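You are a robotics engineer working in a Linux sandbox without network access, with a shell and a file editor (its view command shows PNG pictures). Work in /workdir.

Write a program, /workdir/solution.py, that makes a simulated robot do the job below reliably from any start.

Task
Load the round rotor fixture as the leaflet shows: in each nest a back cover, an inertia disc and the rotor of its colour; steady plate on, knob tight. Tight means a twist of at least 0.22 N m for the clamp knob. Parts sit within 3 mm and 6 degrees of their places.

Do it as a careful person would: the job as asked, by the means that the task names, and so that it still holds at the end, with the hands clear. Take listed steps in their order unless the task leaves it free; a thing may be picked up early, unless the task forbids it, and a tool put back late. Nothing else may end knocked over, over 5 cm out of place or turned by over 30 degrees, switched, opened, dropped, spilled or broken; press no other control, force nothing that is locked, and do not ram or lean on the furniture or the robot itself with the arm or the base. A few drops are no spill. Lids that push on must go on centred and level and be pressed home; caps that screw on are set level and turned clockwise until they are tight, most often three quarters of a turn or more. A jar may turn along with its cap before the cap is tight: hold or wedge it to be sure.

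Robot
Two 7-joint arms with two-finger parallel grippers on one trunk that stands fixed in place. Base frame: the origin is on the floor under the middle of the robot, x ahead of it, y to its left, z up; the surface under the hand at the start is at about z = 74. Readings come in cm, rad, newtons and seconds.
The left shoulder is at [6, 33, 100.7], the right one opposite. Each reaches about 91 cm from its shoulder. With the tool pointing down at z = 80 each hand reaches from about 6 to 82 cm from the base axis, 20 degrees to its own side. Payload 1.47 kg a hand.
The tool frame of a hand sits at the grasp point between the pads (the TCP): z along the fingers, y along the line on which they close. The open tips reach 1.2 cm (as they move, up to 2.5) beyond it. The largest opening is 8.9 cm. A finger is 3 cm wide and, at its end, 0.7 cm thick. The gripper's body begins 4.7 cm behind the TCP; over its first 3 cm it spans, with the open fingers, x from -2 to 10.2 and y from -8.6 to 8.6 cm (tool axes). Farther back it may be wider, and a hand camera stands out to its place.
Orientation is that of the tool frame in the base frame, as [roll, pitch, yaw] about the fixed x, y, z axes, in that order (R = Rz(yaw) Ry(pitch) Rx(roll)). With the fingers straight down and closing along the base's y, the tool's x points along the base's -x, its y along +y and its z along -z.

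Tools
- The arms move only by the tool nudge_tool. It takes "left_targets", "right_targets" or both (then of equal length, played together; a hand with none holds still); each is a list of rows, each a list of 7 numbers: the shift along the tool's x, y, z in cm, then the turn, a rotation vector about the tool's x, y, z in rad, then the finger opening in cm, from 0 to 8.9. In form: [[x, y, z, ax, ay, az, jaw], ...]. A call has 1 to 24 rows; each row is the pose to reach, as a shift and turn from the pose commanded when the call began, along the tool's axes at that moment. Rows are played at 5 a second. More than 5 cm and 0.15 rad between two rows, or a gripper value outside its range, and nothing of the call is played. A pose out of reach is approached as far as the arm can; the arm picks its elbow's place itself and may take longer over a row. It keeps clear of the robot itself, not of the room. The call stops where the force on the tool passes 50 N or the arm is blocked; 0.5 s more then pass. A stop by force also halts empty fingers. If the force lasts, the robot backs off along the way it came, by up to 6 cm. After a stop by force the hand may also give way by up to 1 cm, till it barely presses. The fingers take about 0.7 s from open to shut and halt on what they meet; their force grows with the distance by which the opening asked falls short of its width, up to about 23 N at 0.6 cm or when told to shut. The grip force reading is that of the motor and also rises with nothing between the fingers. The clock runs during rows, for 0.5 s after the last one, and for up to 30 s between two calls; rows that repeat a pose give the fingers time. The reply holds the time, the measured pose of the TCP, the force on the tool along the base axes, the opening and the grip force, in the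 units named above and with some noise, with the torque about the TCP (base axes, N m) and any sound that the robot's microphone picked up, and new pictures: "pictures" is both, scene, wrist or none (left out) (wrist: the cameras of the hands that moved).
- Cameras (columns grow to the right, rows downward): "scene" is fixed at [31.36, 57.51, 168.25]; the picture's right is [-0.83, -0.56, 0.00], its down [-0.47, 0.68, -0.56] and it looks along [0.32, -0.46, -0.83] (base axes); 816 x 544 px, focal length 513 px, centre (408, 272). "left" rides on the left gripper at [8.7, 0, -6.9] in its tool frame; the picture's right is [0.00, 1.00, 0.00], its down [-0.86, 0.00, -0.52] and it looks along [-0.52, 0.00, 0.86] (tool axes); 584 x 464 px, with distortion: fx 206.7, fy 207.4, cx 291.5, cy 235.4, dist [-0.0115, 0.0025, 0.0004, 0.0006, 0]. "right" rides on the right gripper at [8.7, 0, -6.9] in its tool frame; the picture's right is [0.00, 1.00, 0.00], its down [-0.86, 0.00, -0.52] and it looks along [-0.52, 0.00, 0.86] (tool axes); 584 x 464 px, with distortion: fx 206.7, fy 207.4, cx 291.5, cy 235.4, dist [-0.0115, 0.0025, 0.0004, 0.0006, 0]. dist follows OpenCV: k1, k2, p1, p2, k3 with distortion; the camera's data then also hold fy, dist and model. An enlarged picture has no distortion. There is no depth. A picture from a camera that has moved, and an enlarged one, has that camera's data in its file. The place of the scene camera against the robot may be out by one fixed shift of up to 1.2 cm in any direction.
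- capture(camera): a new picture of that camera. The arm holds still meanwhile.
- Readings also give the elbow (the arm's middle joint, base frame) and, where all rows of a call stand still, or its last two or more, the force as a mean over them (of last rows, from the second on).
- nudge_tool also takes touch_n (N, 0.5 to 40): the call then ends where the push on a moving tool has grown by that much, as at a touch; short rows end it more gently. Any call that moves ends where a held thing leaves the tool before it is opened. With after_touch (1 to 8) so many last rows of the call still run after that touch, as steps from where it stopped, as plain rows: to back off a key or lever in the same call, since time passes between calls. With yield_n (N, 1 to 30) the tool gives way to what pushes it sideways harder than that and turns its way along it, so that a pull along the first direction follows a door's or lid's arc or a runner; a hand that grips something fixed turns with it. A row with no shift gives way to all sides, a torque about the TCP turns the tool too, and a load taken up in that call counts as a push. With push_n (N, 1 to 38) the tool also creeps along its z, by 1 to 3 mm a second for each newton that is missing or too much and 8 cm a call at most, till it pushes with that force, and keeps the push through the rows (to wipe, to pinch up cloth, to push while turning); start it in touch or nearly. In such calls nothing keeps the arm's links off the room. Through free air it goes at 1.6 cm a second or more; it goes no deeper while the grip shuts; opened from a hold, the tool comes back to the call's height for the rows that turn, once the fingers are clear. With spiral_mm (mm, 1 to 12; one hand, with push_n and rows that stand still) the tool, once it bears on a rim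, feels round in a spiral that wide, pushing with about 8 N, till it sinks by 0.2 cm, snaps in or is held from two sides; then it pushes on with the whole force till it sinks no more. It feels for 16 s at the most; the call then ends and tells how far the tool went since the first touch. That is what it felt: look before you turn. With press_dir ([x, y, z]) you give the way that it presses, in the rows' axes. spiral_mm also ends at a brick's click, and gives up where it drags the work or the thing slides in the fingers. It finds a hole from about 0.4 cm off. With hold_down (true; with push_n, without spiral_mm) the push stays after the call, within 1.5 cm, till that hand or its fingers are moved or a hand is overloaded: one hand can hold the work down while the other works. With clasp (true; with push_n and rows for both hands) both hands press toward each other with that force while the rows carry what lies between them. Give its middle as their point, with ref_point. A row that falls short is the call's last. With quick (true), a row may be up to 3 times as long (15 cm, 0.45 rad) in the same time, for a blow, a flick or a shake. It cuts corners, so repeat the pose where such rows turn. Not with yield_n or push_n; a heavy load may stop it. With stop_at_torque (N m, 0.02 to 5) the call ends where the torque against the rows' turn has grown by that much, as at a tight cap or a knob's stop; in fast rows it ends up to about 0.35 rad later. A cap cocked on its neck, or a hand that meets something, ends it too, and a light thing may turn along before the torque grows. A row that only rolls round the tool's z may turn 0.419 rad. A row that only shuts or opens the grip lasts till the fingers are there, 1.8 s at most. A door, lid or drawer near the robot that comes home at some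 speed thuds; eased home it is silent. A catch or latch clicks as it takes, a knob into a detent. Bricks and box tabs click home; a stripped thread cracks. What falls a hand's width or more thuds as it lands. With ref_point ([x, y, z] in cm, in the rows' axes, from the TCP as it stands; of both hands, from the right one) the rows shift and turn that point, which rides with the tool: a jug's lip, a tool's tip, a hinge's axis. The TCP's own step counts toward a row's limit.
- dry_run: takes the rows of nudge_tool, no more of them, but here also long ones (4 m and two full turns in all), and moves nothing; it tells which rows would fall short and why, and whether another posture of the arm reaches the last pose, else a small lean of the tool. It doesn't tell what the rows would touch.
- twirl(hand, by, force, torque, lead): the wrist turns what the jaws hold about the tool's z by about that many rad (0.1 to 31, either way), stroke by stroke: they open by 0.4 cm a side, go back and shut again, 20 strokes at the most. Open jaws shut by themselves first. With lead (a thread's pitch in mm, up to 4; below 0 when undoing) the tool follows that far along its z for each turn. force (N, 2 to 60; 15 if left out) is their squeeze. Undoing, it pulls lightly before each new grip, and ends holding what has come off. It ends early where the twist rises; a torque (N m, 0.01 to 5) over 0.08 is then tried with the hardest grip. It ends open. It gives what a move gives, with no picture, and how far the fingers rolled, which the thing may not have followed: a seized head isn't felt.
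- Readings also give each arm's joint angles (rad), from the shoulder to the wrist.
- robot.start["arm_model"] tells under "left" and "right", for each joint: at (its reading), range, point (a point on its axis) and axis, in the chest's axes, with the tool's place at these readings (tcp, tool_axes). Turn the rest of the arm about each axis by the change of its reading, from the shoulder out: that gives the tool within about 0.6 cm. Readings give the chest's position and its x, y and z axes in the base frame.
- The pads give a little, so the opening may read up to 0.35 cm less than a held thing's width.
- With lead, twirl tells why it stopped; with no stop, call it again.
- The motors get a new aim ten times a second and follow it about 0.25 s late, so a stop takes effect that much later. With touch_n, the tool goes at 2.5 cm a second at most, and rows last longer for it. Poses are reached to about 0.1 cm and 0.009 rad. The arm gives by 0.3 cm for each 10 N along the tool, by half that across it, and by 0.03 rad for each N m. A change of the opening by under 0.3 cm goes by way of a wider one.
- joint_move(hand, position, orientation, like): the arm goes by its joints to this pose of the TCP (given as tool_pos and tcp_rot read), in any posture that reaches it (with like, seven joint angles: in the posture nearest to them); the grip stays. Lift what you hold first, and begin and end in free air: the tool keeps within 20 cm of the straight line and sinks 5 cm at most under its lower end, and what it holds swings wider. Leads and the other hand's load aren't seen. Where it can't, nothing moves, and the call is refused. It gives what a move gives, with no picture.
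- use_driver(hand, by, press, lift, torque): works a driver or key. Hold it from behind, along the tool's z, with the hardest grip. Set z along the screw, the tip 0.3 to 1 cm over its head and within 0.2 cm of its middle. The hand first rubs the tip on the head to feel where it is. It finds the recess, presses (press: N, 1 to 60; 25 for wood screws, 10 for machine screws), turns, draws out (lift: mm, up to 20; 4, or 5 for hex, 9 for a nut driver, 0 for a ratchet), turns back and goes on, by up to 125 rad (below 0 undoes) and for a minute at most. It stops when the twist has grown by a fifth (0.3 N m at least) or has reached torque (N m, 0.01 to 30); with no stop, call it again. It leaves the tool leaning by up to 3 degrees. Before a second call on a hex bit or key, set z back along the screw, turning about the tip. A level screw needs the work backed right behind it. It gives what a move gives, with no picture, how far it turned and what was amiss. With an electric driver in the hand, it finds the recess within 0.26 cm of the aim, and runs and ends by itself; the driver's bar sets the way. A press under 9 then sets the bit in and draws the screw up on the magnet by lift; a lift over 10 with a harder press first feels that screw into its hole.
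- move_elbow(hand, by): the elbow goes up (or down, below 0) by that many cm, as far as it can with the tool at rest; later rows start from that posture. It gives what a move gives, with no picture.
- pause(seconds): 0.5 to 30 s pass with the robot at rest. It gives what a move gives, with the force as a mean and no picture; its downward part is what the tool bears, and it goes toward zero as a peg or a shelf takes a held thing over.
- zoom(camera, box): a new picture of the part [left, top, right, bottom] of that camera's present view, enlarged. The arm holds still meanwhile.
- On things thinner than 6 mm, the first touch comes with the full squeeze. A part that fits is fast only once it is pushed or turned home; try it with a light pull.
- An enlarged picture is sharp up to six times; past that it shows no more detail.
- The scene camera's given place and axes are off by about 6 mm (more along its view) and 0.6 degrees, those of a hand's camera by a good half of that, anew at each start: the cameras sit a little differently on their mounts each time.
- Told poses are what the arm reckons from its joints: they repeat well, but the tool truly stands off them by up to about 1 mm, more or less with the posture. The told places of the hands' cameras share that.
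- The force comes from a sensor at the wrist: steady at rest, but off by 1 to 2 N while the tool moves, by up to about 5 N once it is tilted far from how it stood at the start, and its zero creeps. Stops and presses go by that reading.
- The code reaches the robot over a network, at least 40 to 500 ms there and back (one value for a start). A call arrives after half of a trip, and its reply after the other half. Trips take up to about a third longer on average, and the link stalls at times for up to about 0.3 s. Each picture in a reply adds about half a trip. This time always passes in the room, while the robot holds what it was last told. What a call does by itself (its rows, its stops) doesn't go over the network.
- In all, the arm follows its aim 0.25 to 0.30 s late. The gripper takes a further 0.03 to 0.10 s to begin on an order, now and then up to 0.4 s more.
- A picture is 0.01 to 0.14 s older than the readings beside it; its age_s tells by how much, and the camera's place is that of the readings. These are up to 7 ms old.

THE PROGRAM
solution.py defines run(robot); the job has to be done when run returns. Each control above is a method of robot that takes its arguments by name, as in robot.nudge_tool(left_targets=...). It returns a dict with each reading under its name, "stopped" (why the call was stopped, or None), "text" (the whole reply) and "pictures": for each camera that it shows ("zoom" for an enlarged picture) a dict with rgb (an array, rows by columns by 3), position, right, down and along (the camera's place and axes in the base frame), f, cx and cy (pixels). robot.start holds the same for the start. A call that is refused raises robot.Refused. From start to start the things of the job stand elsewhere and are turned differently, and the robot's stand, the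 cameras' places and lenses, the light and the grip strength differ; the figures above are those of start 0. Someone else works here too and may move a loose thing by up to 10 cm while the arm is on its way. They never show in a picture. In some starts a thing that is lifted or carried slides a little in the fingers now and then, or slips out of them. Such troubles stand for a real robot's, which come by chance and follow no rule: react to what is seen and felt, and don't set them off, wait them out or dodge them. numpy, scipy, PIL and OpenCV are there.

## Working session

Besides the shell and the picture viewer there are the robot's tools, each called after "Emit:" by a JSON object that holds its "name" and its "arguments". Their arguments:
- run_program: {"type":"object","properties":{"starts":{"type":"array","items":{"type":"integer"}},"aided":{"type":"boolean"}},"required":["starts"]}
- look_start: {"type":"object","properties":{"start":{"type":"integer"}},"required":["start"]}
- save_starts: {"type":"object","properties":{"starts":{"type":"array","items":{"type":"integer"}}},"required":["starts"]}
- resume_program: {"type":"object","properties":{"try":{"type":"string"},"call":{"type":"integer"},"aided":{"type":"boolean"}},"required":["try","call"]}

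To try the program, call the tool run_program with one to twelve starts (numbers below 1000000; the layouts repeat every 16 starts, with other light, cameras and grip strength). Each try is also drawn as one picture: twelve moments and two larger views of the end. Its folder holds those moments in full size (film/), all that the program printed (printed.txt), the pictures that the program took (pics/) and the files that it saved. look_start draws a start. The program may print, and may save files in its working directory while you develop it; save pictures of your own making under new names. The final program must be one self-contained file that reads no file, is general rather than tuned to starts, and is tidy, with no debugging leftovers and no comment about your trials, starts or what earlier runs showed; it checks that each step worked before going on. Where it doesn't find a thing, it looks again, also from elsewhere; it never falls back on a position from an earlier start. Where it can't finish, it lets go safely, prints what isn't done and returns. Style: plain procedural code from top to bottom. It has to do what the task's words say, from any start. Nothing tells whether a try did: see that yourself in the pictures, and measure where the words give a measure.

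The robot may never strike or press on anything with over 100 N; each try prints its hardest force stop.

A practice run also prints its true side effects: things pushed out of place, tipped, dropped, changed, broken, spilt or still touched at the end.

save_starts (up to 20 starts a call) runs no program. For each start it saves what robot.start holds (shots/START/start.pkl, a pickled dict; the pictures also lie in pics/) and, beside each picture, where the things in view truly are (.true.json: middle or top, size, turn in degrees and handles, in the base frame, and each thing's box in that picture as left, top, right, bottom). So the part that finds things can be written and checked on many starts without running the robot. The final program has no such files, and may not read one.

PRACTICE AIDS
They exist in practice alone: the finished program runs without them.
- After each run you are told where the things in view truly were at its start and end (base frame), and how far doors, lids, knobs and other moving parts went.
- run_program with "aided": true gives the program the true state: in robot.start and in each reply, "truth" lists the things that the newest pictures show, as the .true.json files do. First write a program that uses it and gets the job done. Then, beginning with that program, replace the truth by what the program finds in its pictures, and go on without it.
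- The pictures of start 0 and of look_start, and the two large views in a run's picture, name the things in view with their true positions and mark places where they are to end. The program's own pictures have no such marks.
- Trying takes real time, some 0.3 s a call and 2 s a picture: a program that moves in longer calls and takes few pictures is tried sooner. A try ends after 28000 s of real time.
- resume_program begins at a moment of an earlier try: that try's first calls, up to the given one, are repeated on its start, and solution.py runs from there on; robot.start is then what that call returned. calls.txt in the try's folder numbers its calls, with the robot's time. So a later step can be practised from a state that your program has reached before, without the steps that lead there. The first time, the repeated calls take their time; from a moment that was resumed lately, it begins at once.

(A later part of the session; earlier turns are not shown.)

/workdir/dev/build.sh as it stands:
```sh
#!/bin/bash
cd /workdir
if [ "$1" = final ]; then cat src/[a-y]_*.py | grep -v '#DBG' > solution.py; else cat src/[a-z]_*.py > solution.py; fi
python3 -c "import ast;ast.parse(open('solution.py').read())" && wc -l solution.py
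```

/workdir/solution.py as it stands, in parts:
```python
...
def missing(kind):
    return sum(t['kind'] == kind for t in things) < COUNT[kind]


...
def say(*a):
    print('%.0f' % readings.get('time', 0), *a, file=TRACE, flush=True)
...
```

View /tmp/a.png

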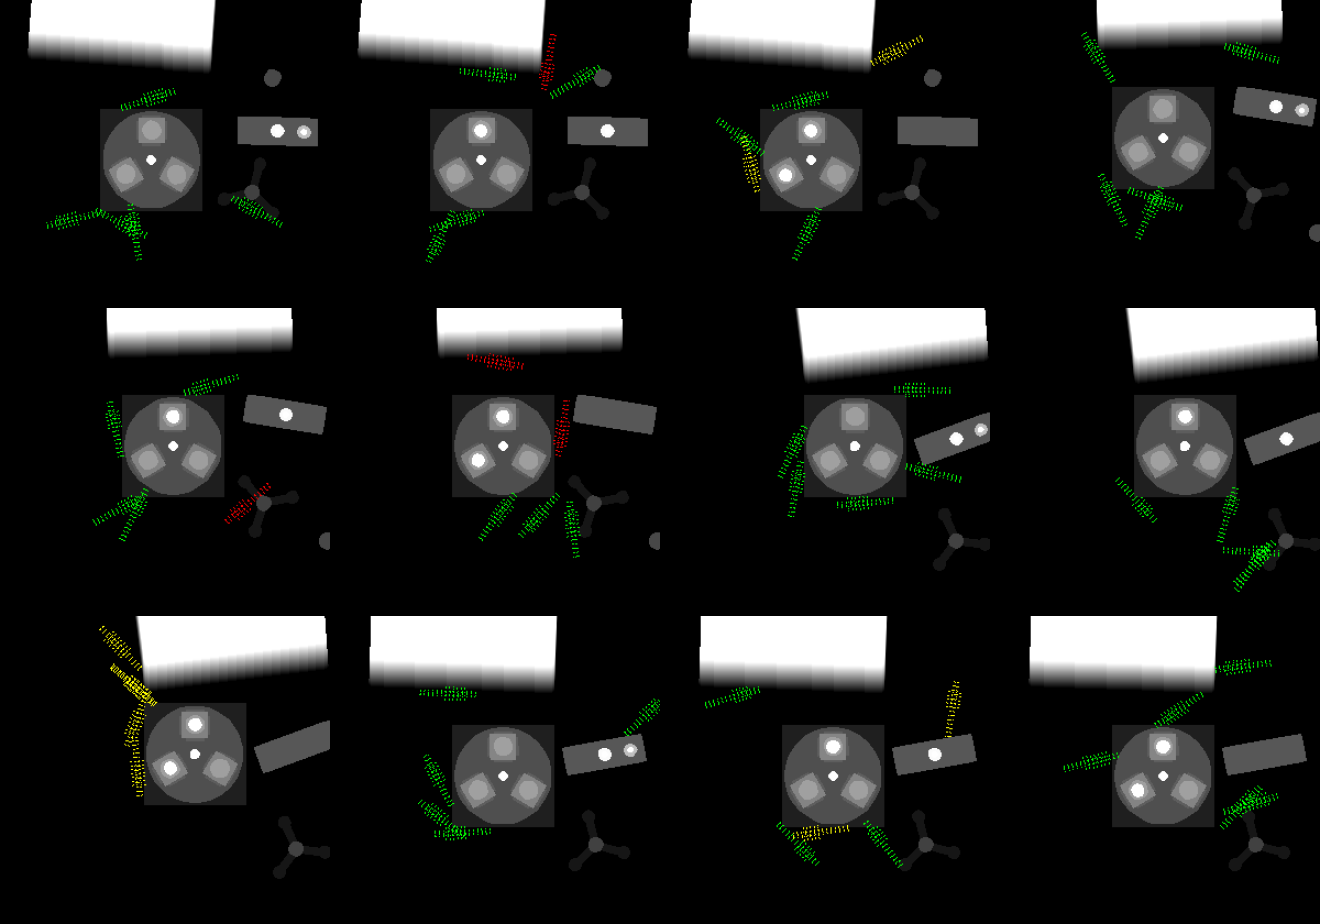

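```bash
cd /workdir; cat >> dev/drops.py <<'E'
plain_load, plain_search = load_part, search
def load_part(robot, kind, nest):
    try:
        plain_load(robot, kind, nest)
    except RuntimeError as e:
        say('NOTE FAILED', kind, e); print('FAILED', kind, e)
        if kind in ('cover', 'disc'): raise
        if kind == 'plate': raise
SEARCHES = {}
def search(robot, kind, hand):
    robot.pause(seconds=3)
    for t in robot.capture(camera='scene')['truth']:
        if kind in t['name'] and 'centre' in t:
            say('NOTE truth', t['name'], t['centre'], 'yaw', t['yaw'], 'tilt', t['tilt'])
            if t['centre'][2] < 73 or t['centre'][0] < 21: raise RuntimeError('gone from the table')
            if kind == 'plate' and t['tilt'] > 120: raise RuntimeError('flipped')
    plain_search(robot, kind, hand)
    if missing(kind):
        SEARCHES[kind] = SEARCHES.get(kind, 0) + 1
        if SEARCHES[kind] > 0: raise RuntimeError('not found in one whole search')
E
dev/build.sh; cat >> solution.py <<'E'
DROP_SEED = 3
DROP_PLAN = [('rotor', 1, 0.6, 0.95), ('rotor', 0.6, 0.6, 0.95), ('plate', 0.85, 0.45, 0.95), ('knob', 1, 0.45, 0.95), ('cover', 0.3, 0.6, 0.95), ('disc', 0.3, 0.6, 0.95)]
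E
cat dev/drops.py >> solution.py
```

```text
1525 solution.py
```

Emit:
{"name": "run_program", "arguments": {"starts": [42,43,44,45,46,47,48,49,50,51,52,53], "aided": true}}

```text
start 42: the program ran to its end; ended at 1412 s after 512 calls; force stops 0; side effects: none; picture: runs/028_start42/film.png
truly, at the start (base frame, cm): small back cover middle [72.2, 31.1, 74.9], turned -103.0 degrees; small inertia disc middle [73.4, 20.1, 74.7], turned 107.0 degrees; red banded short rotor middle [60.0, -25.7, 80.8], turned -110.0 degrees; small back cover middle [51.8, 29.7, 74.9], turned -116.0 degrees; small inertia disc middle [60.6, 28.7, 74.7], turned -57.0 degrees; yellow banded short rotor middle [64.0, -14.4, 80.8], turned -110.0 degrees; small back cover middle [56.1, 50.6, 74.9], turned -150.0 degrees; small inertia disc middle [44.9, 51.5, 74.7], turned 15.0 degrees; blue banded short rotor middle [62.0, -20.0, 80.8], turned -110.0 degrees; steady plate middle [46.6, -7.8, 75.1], turned -3.0 degrees; clamp knob middle [46.5, -22.2, 75.2], turned -127.0 degrees
truly, at the end (base frame, cm): small back cover middle [55.2, 16.3, 77.5], turned 30.0 degrees; small inertia disc middle [55.2, 4.7, 78.6], turned 32.0 degrees; red banded short rotor middle [55.2, 16.2, 83.2], turned 124.0 degrees; small back cover middle [55.2, 4.7, 77.5], turned 60.0 degrees; small inertia disc middle [55.2, 16.2, 78.6], turned 35.0 degrees; yellow banded short rotor middle [65.2, 10.5, 83.2], turned -105.0 degrees; small back cover middle [65.2, 10.6, 77.5], turned -180.0 degrees; small inertia disc middle [65.2, 10.5, 78.6], turned 14.0 degrees; blue banded short rotor middle [55.2, 4.7, 83.2], turned -77.0 degrees; steady plate middle [57.7, 9.1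, 87.9], turned 150.0 degrees; clamp knob middle [58.5, 10.5, 90.2], turned -104.0 degrees
The fixture is loaded and the knob is tight.
75 views; 17 plans; 0 presses; 1 stops; 3 not found

start 43: the program ran to its end; ended at 2857 s after 1164 calls; force stops 0; side effects: none; picture: runs/028_start43/film.png
truly, at the start (base frame, cm): small back cover middle [72.6, 22.5, 74.9], turned 7.0 degrees; small inertia disc middle [60.2, 21.0, 74.7], turned 178.0 degrees; red banded short rotor middle [61.1, -31.0, 80.8], turned -100.0 degrees; small back cover middle [50.5, 23.1, 74.9], turned -122.0 degrees; small inertia disc middle [64.9, 28.9, 74.7], turned -88.0 degrees; yellow banded short rotor middle [63.2, -19.2, 80.8], turned -100.0 degrees; small back cover middle [56.4, 38.2, 74.9], turned -78.0 degrees; small inertia disc middle [65.3, 40.2, 74.7], turned -44.0 degrees; blue banded short rotor middle [62.1, -25.1, 80.8], turned -100.0 degrees; steady plate middle [64.4, -45.1, 75.1], turned -158.0 degrees; clamp knob middle [50.5, -18.3, 75.2], turned 7.0 degrees
truly, at the end (base frame, cm): small back cover middle [55.2, -5.3, 77.5], turned 60.0 degrees; small inertia disc middle [55.3, -5.3, 78.6], turned 68.0 degrees; red banded short rotor middle [55.2, 6.2, 83.2], turned 99.0 degrees; small back cover middle [55.1, 6.2, 77.5], turned 30.0 degrees; small inertia disc middle [55.2, 6.2, 78.6], turned 10.0 degrees; yellow banded short rotor middle [63.3, -4.8, 78.0], turned 30.0 degrees; small back cover middle [65.2, 0.5, 77.5], turned -90.0 degrees; small inertia disc middle [65.2, 0.5, 78.6], turned -82.0 degrees; blue banded short rotor middle [55.3, -5.3, 83.2], turned 168.0 degrees; steady plate middle [60.2, 0.5, 87.9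], turned -90.0 degrees; clamp knob middle [58.5, 0.5, 90.2], turned -151.0 degrees
FAILED yellow the right hand finds no way out
The fixture is loaded and the knob is tight.
151 views; 46 plans; 4 presses; 44 stops; 15 not found

start 44: the program ran to its end; ended at 1240 s after 466 calls; force stops 0; side effects: none; picture: runs/028_start44/film.png
truly, at the start (base frame, cm): small back cover middle [41.8, 17.5, 74.9], turned -83.0 degrees; small inertia disc middle [74.2, 12.1, 74.7], turned -173.0 degrees; red banded short rotor middle [67.4, -27.0, 80.8], turned -114.0 degrees; small back cover middle [52.7, 23.5, 74.9], turned -108.0 degrees; small inertia disc middle [62.0, 24.6, 74.7], turned -48.0 degrees; yellow banded short rotor middle [72.4, -16.1, 80.8], turned -114.0 degrees; small back cover middle [50.6, 42.8, 74.9], turned -58.0 degrees; small inertia disc middle [64.2, 34.8, 74.7], turned 124.0 degrees; blue banded short rotor middle [69.9, -21.5, 80.8], turned -114.0 degrees; steady plate middle [47.3, -23.1, 75.1], turned 63.0 degrees; clamp knob middle [65.7, -36.6, 75.2], turned 8.0 degrees
truly, at the end (base frame, cm): small back cover middle [55.3, -5.2, 77.5], turned 150.0 degrees; small inertia disc middle [55.3, -5.3, 78.6], turned -113.0 degrees; red banded short rotor middle [55.1, 6.3, 83.2], turned -53.0 degrees; small back cover middle [55.1, 6.3, 77.5], turned 30.0 degrees; small inertia disc middle [55.1, 6.3, 78.6], turned 57.0 degrees; yellow banded short rotor middle [81.3, 61.5, 75.0], turned -90.0 degrees; small back cover middle [65.2, 0.5, 77.5], turned -90.0 degrees; small inertia disc middle [65.1, 0.6, 78.6], turned 89.0 degrees; blue banded short rotor middle [55.3, -5.2, 83.2], turned -94.0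 degrees; steady plate middle [57.7, -0.9, 87.9], turned 150.0 degrees; clamp knob middle [58.5, 0.5, 90.2], turned 164.0 degrees
FAILED yellow not found in one whole search
The fixture is loaded and the knob is tight.
65 views; 15 plans; 0 presses; 2 stops; 0 not found

start 45: the program ran to its end; ended at 1344 s after 524 calls; force stops 0; side effects: none; picture: runs/028_start45/film.png
truly, at the start (base frame, cm): small back cover middle [52.0, 25.5, 74.9], turned 116.0 degrees; small inertia disc middle [69.6, 29.6, 74.7], turned 63.0 degrees; red banded short rotor middle [63.1, -24.8, 80.8], turned -107.0 degrees; small back cover middle [58.5, 38.3, 74.9], turned -85.0 degrees; small inertia disc middle [45.3, 37.3, 74.7], turned 107.0 degrees; yellow banded short rotor middle [66.6, -13.3, 80.8], turned -107.0 degrees; small back cover middle [47.5, 48.7, 74.9], turned -24.0 degrees; small inertia disc middle [57.2, 48.1, 74.7], turned -103.0 degrees; blue banded short rotor middle [64.9, -19.1, 80.8], turned -107.0 degrees; steady plate middle [38.3, -15.4, 75.1], turned -46.0 degrees; clamp knob middle [53.0, -32.6, 75.2], turned 144.0 degrees
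truly, at the end (base frame, cm): small back cover middle [55.2, -0.2, 77.5], turned -30.0 degrees; small inertia disc middle [55.1, -0.3, 78.6], turned -23.0 degrees; red banded short rotor middle [55.2, 11.2, 83.2], turned -50.0 degrees; small back cover middle [55.2, 11.2, 77.5], turned 30.0 degrees; small inertia disc middle [55.2, 11.2, 78.6], turned -169.0 degrees; yellow banded short rotor middle [65.2, 5.6, 83.2], turned 93.0 degrees; small back cover middle [65.2, 5.6, 77.5], turned 0.0 degrees; small inertia disc middle [65.2, 5.6, 78.6], turned -87.0 degrees; blue banded short rotor middle [55.1, -0.3, 83.2], turned -91.0 degrees; steady plate middle [60.2, 5.5, 87.9], turned -90.0 degrees; clamp knob middle [58.5, 5.5, 90.2], turned -109.0 degrees
The fixture is loaded and the knob is tight.
82 views; 19 plans; 0 presses; 1 stops; 5 not found

start 46: the program ran to its end; ended at 1027 s after 391 calls; force stops 0; side effects: none; picture: runs/028_start46/film.png
truly, at the start (base frame, cm): small back cover middle [44.2, 17.5, 74.9], turned -108.0 degrees; small inertia disc middle [75.9, -3.2, 74.7], turned -90.0 degrees; red banded short rotor middle [66.2, -34.6, 80.8], turned -70.0 degrees; small back cover middle [59.6, 21.9, 74.9], turned -135.0 degrees; small inertia disc middle [68.7, 20.4, 74.7], turned 95.0 degrees; yellow banded short rotor middle [62.1, -23.4, 80.8], turned -70.0 degrees; small back cover middle [65.4, 41.5, 74.9], turned 26.0 degrees; small inertia disc middle [61.3, 33.2, 74.7], turned 58.0 degrees; blue banded short rotor middle [64.1, -29.0, 80.8], turned -70.0 degrees; steady plate middle [34.8, -8.1, 75.1], turned 12.0 degrees; clamp knob middle [48.5, -49.5, 75.2], turned 33.0 degrees; short rotor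 holder middle [64.1, -29.0, 75.4], turned -70.0 degrees
truly, at the end (base frame, cm): small back cover middle [55.2, -5.2, 77.5], turned 151.0 degrees; small inertia disc middle [55.3, -5.2, 78.6], turned -68.0 degrees; red banded short rotor middle [55.3, 6.2, 83.2], turned 33.0 degrees; small back cover middle [55.3, 6.2, 77.5], turned 30.0 degrees; small inertia disc middle [55.3, 6.2, 78.6], turned -158.0 degrees; yellow banded short rotor middle [60.1, -5.3, 78.0], turned 178.0 degrees; small back cover middle [65.1, 0.5, 77.5], turned 1.0 degrees; small inertia disc middle [65.0, 0.6, 78.6], turned 33.0 degrees; blue banded short rotor middle [55.2, -5.2, 83.2], turned -44.0 degrees; steady plate middle [57.7, 2.0, 87.9], turned 30.0 degrees; clamp knob middle [58.5, 0.5, 90.2], turned -107.0 degrees
FAILED yellow no hand can take a part up
The fixture is loaded and the knob is tight.
61 views; 15 plans; 1 presses; 0 stops; 0 not found

start 47: the program ran to its end; ended at 1055 s after 461 calls; force stops 0; side effects: none; picture: runs/028_start47/film.png
truly, at the start (base frame, cm): small back cover middle [58.4, 20.0, 74.9], turned -76.0 degrees; small inertia disc middle [43.1, 15.9, 74.7], turned -151.0 degrees; red banded short rotor middle [71.0, -36.3, 80.8], turned -75.0 degrees; small back cover middle [70.9, 29.3, 74.9], turned -81.0 degrees; small inertia disc middle [76.0, 11.7, 74.7], turned -125.0 degrees; yellow banded short rotor middle [68.0, -24.7, 80.8], turned -75.0 degrees; small back cover middle [60.0, 39.3, 74.9], turned -157.0 degrees; small inertia disc middle [49.8, 32.6, 74.7], turned 136.0 degrees; blue banded short rotor middle [69.5, -30.5, 80.8], turned -75.0 degrees; steady plate middle [43.4, -25.4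, 75.1], turned -96.0 degrees; clamp knob middle [54.9, -31.6, 75.2], turned -32.0 degrees
truly, at the end (base frame, cm): small back cover middle [55.1, -10.2, 77.5], turned 150.0 degrees; small inertia disc middle [55.2, 1.2, 78.6], turned -39.0 degrees; red banded short rotor middle [55.2, 1.2, 83.2], turned -43.0 degrees; small back cover middle [55.2, 1.3, 77.5], turned 30.0 degrees; small inertia disc middle [55.1, -10.2, 78.6], turned 39.0 degrees; yellow banded short rotor middle [65.1, -4.5, 83.2], turned -11.0 degrees; small back cover middle [65.2, -4.5, 77.5], turned 180.0 degrees; small inertia disc middle [65.2, -4.5, 78.6], turned 104.0 degrees; blue banded short rotor middle [55.1, -10.2, 83.2], turned -34.0 degrees; steady plate middle [57.7, -3.1, 87.9], turned 30.0 degrees; clamp knob middle [58.5, -4.5, 90.2], turned -21.0 degrees
The fixture is loaded and the knob is tight.
73 views; 18 plans; 0 presses; 0 stops; 8 not found

start 48: the program ran to its end; ended at 907 s after 376 calls; force stops 0; side effects: none; picture: runs/028_start48/film.png
truly, at the start (base frame, cm): small back cover middle [66.7, 22.5, 74.9], turned -89.0 degrees; small inertia disc middle [73.4, -2.6, 74.7], turned -49.0 degrees; red banded short rotor middle [64.9, -34.3, 80.8], turned -92.0 degrees; small back cover middle [55.7, 33.1, 74.9], turned -116.0 degrees; small inertia disc middle [59.3, 18.4, 74.7], turned -73.0 degrees; yellow banded short rotor middle [65.3, -22.3, 80.8], turned -92.0 degrees; small back cover middle [60.7, 43.3, 74.9], turned -56.0 degrees; small inertia disc middle [33.9, 33.3, 74.7], turned 99.0 degrees; blue banded short rotor middle [65.1, -28.3, 80.8], turned -92.0 degrees; steady plate middle [50.9, -20.8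, 75.1], turned 14.0 degrees; clamp knob middle [77.3, -27.2, 75.2], turned -112.0 degrees
truly, at the end (base frame, cm): small back cover middle [55.2, 6.2, 77.5], turned 31.0 degrees; small inertia disc middle [55.2, 6.3, 78.6], turned -61.0 degrees; red banded short rotor middle [49.9, 48.0, 75.4], turned 120.0 degrees; small back cover middle [55.2, -5.1, 77.5], turned -30.0 degrees; small inertia disc middle [65.2, 0.5, 78.6], turned -83.0 degrees; yellow banded short rotor middle [65.2, 0.5, 83.2], turned -102.0 degrees; small back cover middle [65.2, 0.5, 77.5], turned -90.0 degrees; small inertia disc middle [55.3, -5.1, 78.6], turned 157.0 degrees; blue banded short rotor middle [65.1, -28.3, 80.8], turned -92.0 degrees; steady plate middle [50.9, -20.8, 75.1], turned 14.0 degrees; clamp knob middle [77.3, -27.2, 75.2], turned -112.0 degrees
Stopped: row 5 steps farther than a row can; nothing moved. Not done: red rotor, blue rotor, steady plate, clamp knob.
53 views; 14 plans; 0 presses; 0 stops; 2 not found

start 49: the program ran to its end; ended at 1419 s after 521 calls; force stops 0; side effects: none; picture: runs/028_start49/film.png
truly, at the start (base frame, cm): small back cover middle [57.2, 14.2, 74.9], turned -102.0 degrees; small inertia disc middle [39.6, 3.9, 74.7], turned 141.0 degrees; red banded short rotor middle [65.7, -41.0, 80.8], turned -104.0 degrees; small back cover middle [42.4, 14.3, 74.9], turned -84.0 degrees; small inertia disc middle [67.9, 21.2, 74.7], turned -87.0 degrees; yellow banded short rotor middle [68.6, -29.4, 80.8], turned -104.0 degrees; small back cover middle [38.9, 39.5, 74.9], turned -162.0 degrees; small inertia disc middle [63.3, 38.2, 74.7], turned 128.0 degrees; blue banded short rotor middle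 [67.1, -35.2, 80.8], turned -104.0 degrees; steady plate middle [44.3, -38.5, 75.1], turned -119.0 degrees; clamp knob middle [43.4, -17.6, 75.2], turned -68.0 degrees; short rotor holder middle [67.1, -35.2, 75.4], turned -104.0 degrees
truly, at the end (base frame, cm): small back cover middle [65.2, -4.4, 77.5], turned -90.0 degrees; small inertia disc middle [55.2, -10.1, 78.6], turned 86.0 degrees; red banded short rotor middle [55.2, 1.3, 83.2], turned 131.0 degrees; small back cover middle [55.2, 1.3, 77.5], turned -60.0 degrees; small inertia disc middle [55.2, 1.2, 78.6], turned 7.0 degrees; yellow banded short rotor middle [62.7, -9.4, 78.0], turned -157.0 degrees; small back cover middle [55.2, -10.1, 77.5], turned -120.0 degrees; small inertia disc middle [65.2, -4.4, 78.6], turned 91.0 degrees; blue banded short rotor middle [55.2, -10.1, 83.2], turned -72.0 degrees; steady plate middle [60.2, -4.4, 87.9], turned -90.0 degrees; clamp knob middle [58.5, -4.5, 90.2], turned -15.0 degrees
FAILED yellow no hand can take a part up
The fixture is loaded and the knob is tight.
76 views; 21 plans; 1 presses; 1 stops; 2 not found

start 50: the program ran to its end; ended at 1027 s after 467 calls; force stops 0; side effects: none; picture: runs/028_start50/film.png
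truly, at the start (base frame, cm): small back cover middle [57.2, 15.0, 74.9], turned -78.0 degrees; small inertia disc middle [77.1, 7.1, 74.7], turned 101.0 degrees; red banded short rotor middle [69.8, -36.0, 80.8], turned -99.0 degrees; small back cover middle [62.2, 27.2, 74.9], turned 72.0 degrees; small inertia disc middle [68.5, 13.5, 74.7], turned -82.0 degrees; yellow banded short rotor middle [71.6, -24.2, 80.8], turned -99.0 degrees; small back cover middle [60.9, 41.7, 74.9], turned -160.0 degrees; small inertia disc middle [71.9, 31.3, 74.7], turned 147.0 degrees; blue banded short rotor middle [70.7, -30.1, 80.8], turned -99.0 degrees; steady plate middle [50.9, -26.7, 75.1], turned -168.0 degrees; clamp knob middle [42.0, -39.5, 75.2], turned 14.0 degrees
truly, at the end (base frame, cm): small back cover middle [70.2, -4.5, 77.5], turned -90.0 degrees; small inertia disc middle [60.3, -10.1, 78.6], turned 84.0 degrees; red banded short rotor middle [60.1, 1.2, 83.2], turned 71.0 degrees; small back cover middle [60.3, -10.2, 77.5], turned -30.0 degrees; small inertia disc middle [60.1, 1.2, 78.6], turned 22.0 degrees; yellow banded short rotor middle [70.1, -4.5, 83.2], turned -99.0 degrees; small back cover middle [60.2, 1.2, 77.5], turned -60.0 degrees; small inertia disc middle [70.1, -4.5, 78.6], turned 111.0 degrees; blue banded short rotor middle [60.3, -10.2, 83.2], turned -85.0 degrees; steady plate middle [65.2, -4.4, 87.9], turned -90.0 degrees; clamp knob middle [63.5, -4.5, 90.2], turned 31.0 degrees
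The fixture is loaded and the knob is tight.
66 views; 20 plans; 0 presses; 2 stops; 0 not found

start 51: the program ran to its end; ended at 1170 s after 467 calls; force stops 0; side effects: none; picture: runs/028_start51/film.png
truly, at the start (base frame, cm): small back cover middle [52.7, 20.4, 74.9], turned -72.0 degrees; small inertia disc middle [42.1, 5.7, 74.7], turned -45.0 degrees; red banded short rotor middle [70.1, -34.1, 80.8], turned -82.0 degrees; small back cover middle [43.2, 18.9, 74.9], turned -112.0 degrees; small inertia disc middle [63.5, 20.9, 74.7], turned -109.0 degrees; yellow banded short rotor middle [68.5, -22.2, 80.8], turned -82.0 degrees; small back cover middle [49.3, 32.2, 74.9], turned -88.0 degrees; small inertia disc middle [63.5, 39.3, 74.7], turned 121.0 degrees; blue banded short rotor middle [69.3, -28.1, 80.8], turned -82.0 degrees; steady plate middle [36.9, -12.8, 75.1], turned 145.0 degrees; clamp knob middle [48.5, -36.0, 75.2], turned 3.0 degrees
truly, at the end (base frame, cm): small back cover middle [55.2, -5.2, 77.5], turned 150.0 degrees; small inertia disc middle [55.3, -5.3, 78.6], turned -112.0 degrees; red banded short rotor middle [55.3, 6.2, 83.2], turned 24.0 degrees; small back cover middle [55.2, 6.2, 77.5], turned 30.0 degrees; small inertia disc middle [55.3, 6.2, 78.6], turned 18.0 degrees; yellow banded short rotor middle [65.0, 0.5, 83.2], turned 139.0 degrees; small back cover middle [65.0, 0.5, 77.5], turned -90.0 degrees; small inertia disc middle [65.0, 0.5, 78.6], turned 89.0 degrees; blue banded short rotor middle [55.2, -5.3, 83.2], turned -50.0 degrees; steady plate middle [57.7, -0.9, 87.9], turned 150.0 degrees; clamp knob middle [58.5, 0.5, 90.2], turned 30.0 degrees
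The fixture is loaded and the knob is tight.
70 views; 17 plans; 1 presses; 1 stops; 0 not found

start 52: the program ran to its end; ended at 1453 s after 558 calls; force stops 0; side effects: none; picture: runs/028_start52/film.png
truly, at the start (base frame, cm): small back cover middle [52.2, 18.3, 74.9], turned -62.0 degrees; small inertia disc middle [64.2, 17.7, 74.7], turned -61.0 degrees; red banded short rotor middle [70.2, -34.1, 80.8], turned -88.0 degrees; small back cover middle [68.3, 27.1, 74.9], turned -148.0 degrees; small inertia disc middle [71.9, 18.1, 74.7], turned -59.0 degrees; yellow banded short rotor middle [69.7, -22.1, 80.8], turned -88.0 degrees; small back cover middle [51.7, 43.1, 74.9], turned 128.0 degrees; small inertia disc middle [54.4, 32.9, 74.7], turned -17.0 degrees; blue banded short rotor middle [70.0, -28.1, 80.8], turned -88.0 degrees; steady plate middle [34.4, -25.7, 75.1], turned 127.0 degrees; clamp knob middle [54.2, -42.6, 75.2], turned 173.0 degrees
truly, at the end (base frame, cm): small back cover middle [55.2, -5.1, 77.5], turned -120.0 degrees; small inertia disc middle [55.2, -5.2, 78.6], turned -142.0 degrees; red banded short rotor middle [55.2, 6.2, 83.2], turned 30.0 degrees; small back cover middle [55.2, 6.2, 77.5], turned -60.0 degrees; small inertia disc middle [55.2, 6.2, 78.6], turned 47.0 degrees; yellow banded short rotor middle [60.7, -5.2, 78.0], turned 6.0 degrees; small back cover middle [65.1, 0.6, 77.5], turned 90.0 degrees; small inertia disc middle [65.1, 0.6, 78.6], turned -49.0 degrees; blue banded short rotor middle [59.7, -13.2, 76.3], turned 34.0 degrees; steady plate middle [57.7, -0.9, 87.9], turned 150.0 degrees; clamp knob middle [58.5, 0.5, 90.2], turned -149.0 degrees
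FAILED yellow no hand can take a part up
FAILED blue no hand can take a part up
The fixture is loaded and the knob is tight.
84 views; 17 plans; 0 presses; 2 stops; 0 not found

start 53: the program ran to its end; ended at 478 s after 269 calls; force stops 0; side effects: pf rotor red on the floor; picture: runs/028_start53/film.png
truly, at the start (base frame, cm): small back cover middle [51.6, 20.1, 74.9], turned -84.0 degrees; small inertia disc middle [66.9, 19.2, 74.7], turned -170.0 degrees; red banded short rotor middle [68.9, -28.4, 80.8], turned -74.0 degrees; small back cover middle [52.1, 32.0, 74.9], turned -68.0 degrees; small inertia disc middle [72.9, 27.7, 74.7], turned -121.0 degrees; yellow banded short rotor middle [65.7, -16.8, 80.8], turned -74.0 degrees; small back cover middle [54.1, 45.3, 74.9], turned -9.0 degrees; small inertia disc middle [37.0, 35.4, 74.7], turned 134.0 degrees; blue banded short rotor middle [67.3, -22.6, 80.8], turned -74.0 degrees; steady plate middle [47.5, -28.9, 75.1], turned 29.0 degrees; clamp knob middle [55.6, -48.2, 75.2], turned 38.0 degrees
truly, at the end (base frame, cm): small back cover middle [55.2, -5.2, 77.5], turned 150.0 degrees; small inertia disc middle [55.3, -5.2, 78.6], turned 105.0 degrees; red banded short rotor middle [23.2, -31.1, 1.4], turned 156.0 degrees; small back cover middle [55.2, 6.2, 77.5], turned 120.0 degrees; small inertia disc middle [65.2, 0.6, 78.6], turned -168.0 degrees; yellow banded short rotor middle [65.2, 0.6, 83.2], turned -105.0 degrees; small back cover middle [65.2, 0.6, 77.5], turned 0.0 degrees; small inertia disc middle [55.2, 6.1, 78.6], turned -136.0 degrees; blue banded short rotor middle [55.2, -5.2, 83.2], turned -57.0 degrees; steady plate middle [58.6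, -2.8, 79.5], turned -137.0 degrees; clamp knob middle [55.6, -48.2, 75.2], turned 38.0 degrees
FAILED red gone from the table
FAILED plate flipped
Stopped: flipped. Not done: steady plate, clamp knob.
40 views; 12 plans; 0 presses; 1 stops; 0 not found
```

```bash
cd /workdir; for f in runs/028_*/trace.txt; do echo "== ${f:9:7}"; grep -E "NOTE" $f | sed -e 's/ banded short rotor//; s/NOTE //; s/small //' | awk '!/joint move/' | cut -c1-110 | uniq -f1 | head -14; done
```

```text
== start42
207 truth back cover [55.2, 16.3, 77.5] yaw 30.0 tilt 0
207 truth back cover [43.3, 12.6, 74.9] yaw 175.0 tilt 0
207 truth back cover [65.2, 10.6, 77.5] yaw -180.0 tilt 0
408 dropped red share 0.94 at [55.2 16.1 85.3] fixture [58.5 10.5 76.7]
413 truth red [38.0, 32.5, 75.4] yaw -29.0 tilt 90
920 dropped plate share 0.87 at [57.7  8.4 91.8] fixture [58.5 10.5 76.7]
925 truth steady plate [54.7, -4.6, 76.2] yaw 100.0 tilt 18
1022 dropped knob share 0.45 at [58.  -6.  81.8] fixture [58.5 10.5 76.7]
1026 truth clamp knob [55.8, -5.1, 75.8] yaw -110.0 tilt 90
1188 truth clamp knob [59.3, -8.8, 75.2] yaw -100.0 tilt 0
== start43
188 dropped cover share 0.81 at [47.6  1.2 81.5] fixture [58.5  0.5 76.7]
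192 truth back cover [42.9, 7.7, 74.9] yaw 169.0 tilt 180
192 truth back cover [55.2, 6.2, 77.5] yaw 30.0 tilt 0
192 truth back cover [65.2, 0.5, 77.5] yaw -90.0 tilt 0
401 truth inertia disc [58.0, 19.3, 74.7] yaw 174.0 tilt 0
401 truth inertia disc [55.2, 6.2, 78.6] yaw 10.0 tilt 0
401 truth inertia disc [65.2, 0.5, 78.6] yaw -81.0 tilt 0
434 truth inertia disc [42.8, 7.1, 74.7] yaw 154.0 tilt 0
434 truth inertia disc [55.2, 6.2, 78.6] yaw 10.0 tilt 0
434 truth inertia disc [65.2, 0.5, 78.6] yaw -81.0 tilt 0
466 truth inertia disc [39.9, -5.0, 74.7] yaw 113.0 tilt 0
466 truth inertia disc [55.2, 6.2, 78.6] yaw 10.0 tilt 0
466 truth inertia disc [65.2, 0.5, 78.6] yaw -81.0 tilt 0
579 truth yellow [63.2, -19.3, 80.8] yaw -93.0 tilt 0
== start44
126 truth back cover [41.8, 17.5, 74.9] yaw -83.0 tilt 0
126 truth back cover [52.7, 23.5, 74.9] yaw -108.0 tilt 0
126 truth back cover [55.0, 35.6, 74.9] yaw -59.0 tilt 0
331 dropped yellow share 0.83 at [66.  -1.5 85.3] fixture [58.5  0.5 76.6]
335 truth yellow [61.1, 6.1, 78.0] yaw 175.0 tilt 90
415 truth yellow [81.3, 61.5, 75.0] yaw -90.0 tilt 90
810 FAILED yellow not found in one whole search
957 dropped knob share 0.51 at [ 58.1 -27.7  93.7] fixture [58.5  0.5 76.6]
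961 truth clamp knob [59.6, -31.8, 75.8] yaw 37.0 tilt 90
== start45
133 truth back cover [52.0, 25.5, 74.9] yaw 116.0 tilt 0
133 truth back cover [58.5, 38.3, 74.9] yaw -85.0 tilt 0
133 truth back cover [49.4, 46.2, 74.9] yaw -21.0 tilt 0
339 dropped yellow share 0.81 at [65.3  3.1 85.4] fixture [58.5  5.6 76.6]
343 truth yellow [60.3, 0.3, 78.4] yaw 137.0 tilt 84
728 dropped plate share 0.54 at [40.   6.  86.9] fixture [58.5  5.6 76.6]
732 truth steady plate [40.2, 7.7, 75.1] yaw -12.0 tilt 0
808 dropped knob share 0.69 at [58.1 -9.5 92.3] fixture [58.5  5.6 76.6]
813 truth clamp knob [56.7, -38.9, 75.2] yaw -167.0 tilt 180
== start46
323 dropped yellow share 0.76 at [64.6 -4.3 85.3] fixture [58.4  0.6 76.7]
326 truth yellow [60.1, -5.3, 78.0] yaw 178.0 tilt 90
489 FAILED yellow no hand can take a part up
589 dropped plate share 0.67 at [47.   0.2 93.2] fixture [58.4  0.6 76.7]
594 truth steady plate [42.3, 2.8, 76.0] yaw 3.0 tilt 15
687 dropped knob share 0.48 at [ 52.  -18.   79.3] fixture [58.4  0.6 76.7]
692 truth clamp knob [52.0, -16.4, 75.8] yaw -7.0 tilt 90
== start47
249 truth inertia disc [55.2, 1.2, 78.6] yaw -39.0 tilt 0
249 truth inertia disc [74.6, 5.4, 74.7] yaw -116.0 tilt 0
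249 truth inertia disc [65.1, -4.5, 78.6] yaw 104.0 tilt 0
283 dropped disc share 0.86 at [53.6 -5.6 82.7] fixture [58.5 -4.6 76.6]
286 truth inertia disc [55.3, 1.2, 78.6] yaw -39.0 tilt 0
286 truth inertia disc [51.7, -2.1, 78.7] yaw -60.0 tilt 90
286 truth inertia disc [65.1, -4.5, 78.6] yaw 104.0 tilt 0
552 dropped blue share 0.88 at [ 55.2 -10.3  83.8] fixture [58.5 -4.6 76.6]
556 truth blue [51.8, -3.2, 78.0] yaw 50.0 tilt 90
651 dropped plate share 0.69 at [ 58.1 -19.1  93.2] fixture [58.5 -4.6 76.6]
655 truth steady plate [59.2, -23.3, 77.2] yaw -87.0 tilt 14
744 dropped knob share 0.74 at [ 58.3 -14.3  93.7] fixture [58.5 -4.6 76.6]
748 truth clamp knob [58.0, -30.2, 75.2] yaw -11.0 tilt 0
== start48
167 dropped cover share 0.75 at [53.8 10.7 81.3] fixture [58.5  0.5 76.5]
172 truth back cover [66.7, 22.5, 74.9] yaw -89.0 tilt 0
172 truth back cover [53.6, 14.0, 75.5] yaw 6.0 tilt 12
172 truth back cover [65.2, 0.5, 77.5] yaw -90.0 tilt 0
324 truth inertia disc [55.2, 6.3, 78.6] yaw -62.0 tilt 0
324 truth inertia disc [65.2, 0.5, 78.6] yaw -83.0 tilt 0
324 truth inertia disc [33.4, 27.0, 74.7] yaw 97.0 tilt 0
467 dropped red share 0.92 at [54.1  4.  85.3] fixture [58.5  0.5 76.5]
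472 truth red [54.0, 61.5, 75.0] yaw 90.0 tilt 90
894 truth red [49.9, 48.0, 75.4] yaw 120.0 tilt 90
== start49
137 truth back cover [57.2, 14.2, 74.9] yaw -102.0 tilt 0
137 truth back cover [42.4, 14.3, 74.9] yaw -84.0 tilt 0
137 truth back cover [32.2, 42.3, 74.9] yaw -165.0 tilt 0
379 dropped disc share 0.77 at [50.8 -8.9 79.7] fixture [58.5 -4.5 76.6]
384 truth inertia disc [35.5, -5.9, 74.7] yaw 130.0 tilt 0
384 truth inertia disc [55.2, 1.3, 78.6] yaw 7.0 tilt 0
384 truth inertia disc [65.1, -4.6, 78.6] yaw 91.0 tilt 0
500 dropped yellow share 0.73 at [ 66.7 -10.9  85.3] fixture [58.5 -4.5 76.6]
505 truth yellow [61.8, -11.8, 78.0] yaw 40.0 tilt 89
599 truth yellow [61.7, -11.9, 82.7] yaw 38.0 tilt 90
647 truth yellow [62.4, -9.1, 78.0] yaw -160.0 tilt 90
826 truth yellow [62.7, -9.4, 78.0] yaw -157.0 tilt 90
863 FAILED yellow no hand can take a part up
886 dropped red share 0.70 at [ 53.9 -13.6  85.3] fixture [58.5 -4.5 76.6]
== start50
204 dropped cover share 0.61 at [41.9 -0.6 81.4] fixture [63.5 -4.5 76.6]
208 truth back cover [70.2, -4.5, 77.5] yaw -90.0 tilt 0
208 truth back cover [39.9, 0.5, 74.9] yaw 20.0 tilt 0
208 truth back cover [60.1, 1.2, 77.5] yaw -60.0 tilt 0
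232 truth back cover [70.2, -4.5, 77.5] yaw -90.0 tilt 0
232 truth back cover [34.0, -1.4, 74.9] yaw 17.0 tilt 0
232 truth back cover [60.1, 1.2, 77.5] yaw -60.0 tilt 0
293 truth inertia disc [77.1, 7.1, 74.7] yaw 101.0 tilt 0
293 truth inertia disc [68.5, 13.5, 74.7] yaw -82.0 tilt 0
293 truth inertia disc [66.5, 25.7, 74.7] yaw 141.0 tilt 0
355 truth inertia disc [77.1, 7.1, 74.7] yaw 101.0 tilt 0
355 truth inertia disc [68.5, 13.5, 74.7] yaw -82.0 tilt 0
355 truth inertia disc [59.1, 13.5, 74.7] yaw 128.0 tilt 0
511 dropped red share 0.72 at [ 59.3 -10.8  85.3] fixture [63.5 -4.5 76.6]
== start51
195 truth inertia disc [42.1, 5.7, 74.7] yaw -45.0 tilt 0
195 truth inertia disc [63.5, 20.9, 74.7] yaw -109.0 tilt 0
195 truth inertia disc [63.5, 39.3, 74.7] yaw 121.0 tilt 0
359 dropped yellow share 0.85 at [65.4 -1.8 85.3] fixture [58.5  0.5 76.6]
363 truth yellow [78.1, -12.3, 75.4] yaw -2.0 tilt 90
433 truth yellow [63.5, -14.4, 75.5] yaw 151.0 tilt 89
485 truth yellow [62.5, -13.1, 75.5] yaw 143.0 tilt 88
803 dropped plate share 0.56 at [42.3  0.1 91.8] fixture [58.5  0.5 76.6]
806 truth steady plate [39.5, -1.6, 75.9] yaw 148.0 tilt 13
885 dropped knob share 0.54 at [ 58.  -18.   88.9] fixture [58.5  0.5 76.6]
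889 truth clamp knob [58.2, -18.0, 75.2] yaw 24.0 tilt 0
== start52
156 truth back cover [52.2, 18.3, 74.9] yaw -62.0 tilt 0
156 truth back cover [73.7, 28.8, 74.9] yaw -143.0 tilt 0
156 truth back cover [65.2, 0.5, 77.5] yaw 90.0 tilt 0
214 truth back cover [49.9, 17.6, 74.9] yaw -66.0 tilt 0
214 truth back cover [55.2, 6.2, 77.5] yaw -60.0 tilt 0
214 truth back cover [65.2, 0.5, 77.5] yaw 90.0 tilt 0
361 dropped yellow share 0.77 at [66.  -4.  85.3] fixture [58.5  0.5 76.6]
364 truth yellow [60.7, -5.2, 78.0] yaw 6.0 tilt 90
534 FAILED yellow no hand can take a part up
593 dropped blue share 0.87 at [55.6 -7.6 83.8] fixture [58.5  0.5 76.6]
597 truth blue [58.3, -13.5, 76.3] yaw 2.0 tilt 74
802 truth blue [59.7, -13.2, 76.3] yaw 34.0 tilt 73
1074 FAILED blue no hand can take a part up
1092 dropped plate share 0.69 at [ 53.6 -13.4  91.8] fixture [58.5  0.5 76.6]
== start53
158 dropped cover share 0.62 at [59.9 19.  81.4] fixture [58.4  0.6 76.6]
163 truth back cover [51.6, 20.1, 74.9] yaw -84.0 tilt 0
163 truth back cover [61.5, 23.3, 74.9] yaw -8.0 tilt 0
163 truth back cover [65.2, 0.5, 77.5] yaw 0.0 tilt 0
307 truth inertia disc [33.1, 12.2, 74.7] yaw 150.0 tilt 0
307 truth inertia disc [65.2, 0.5, 78.6] yaw -168.0 tilt 0
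307 truth inertia disc [55.2, 6.1, 78.6] yaw -136.0 tilt 0
405 dropped red share 0.68 at [53.7 -7.7 85.4] fixture [58.4  0.6 76.6]
409 truth red [23.2, -31.1, 1.4] yaw 156.0 tilt 90
409 FAILED red gone from the table
464 dropped plate share 0.93 at [58.5  0.5 91.8] fixture [58.4  0.6 76.6]
468 truth steady plate [58.6, -2.8, 79.5] yaw -137.0 tilt 176
468 FAILED plate flipped
```

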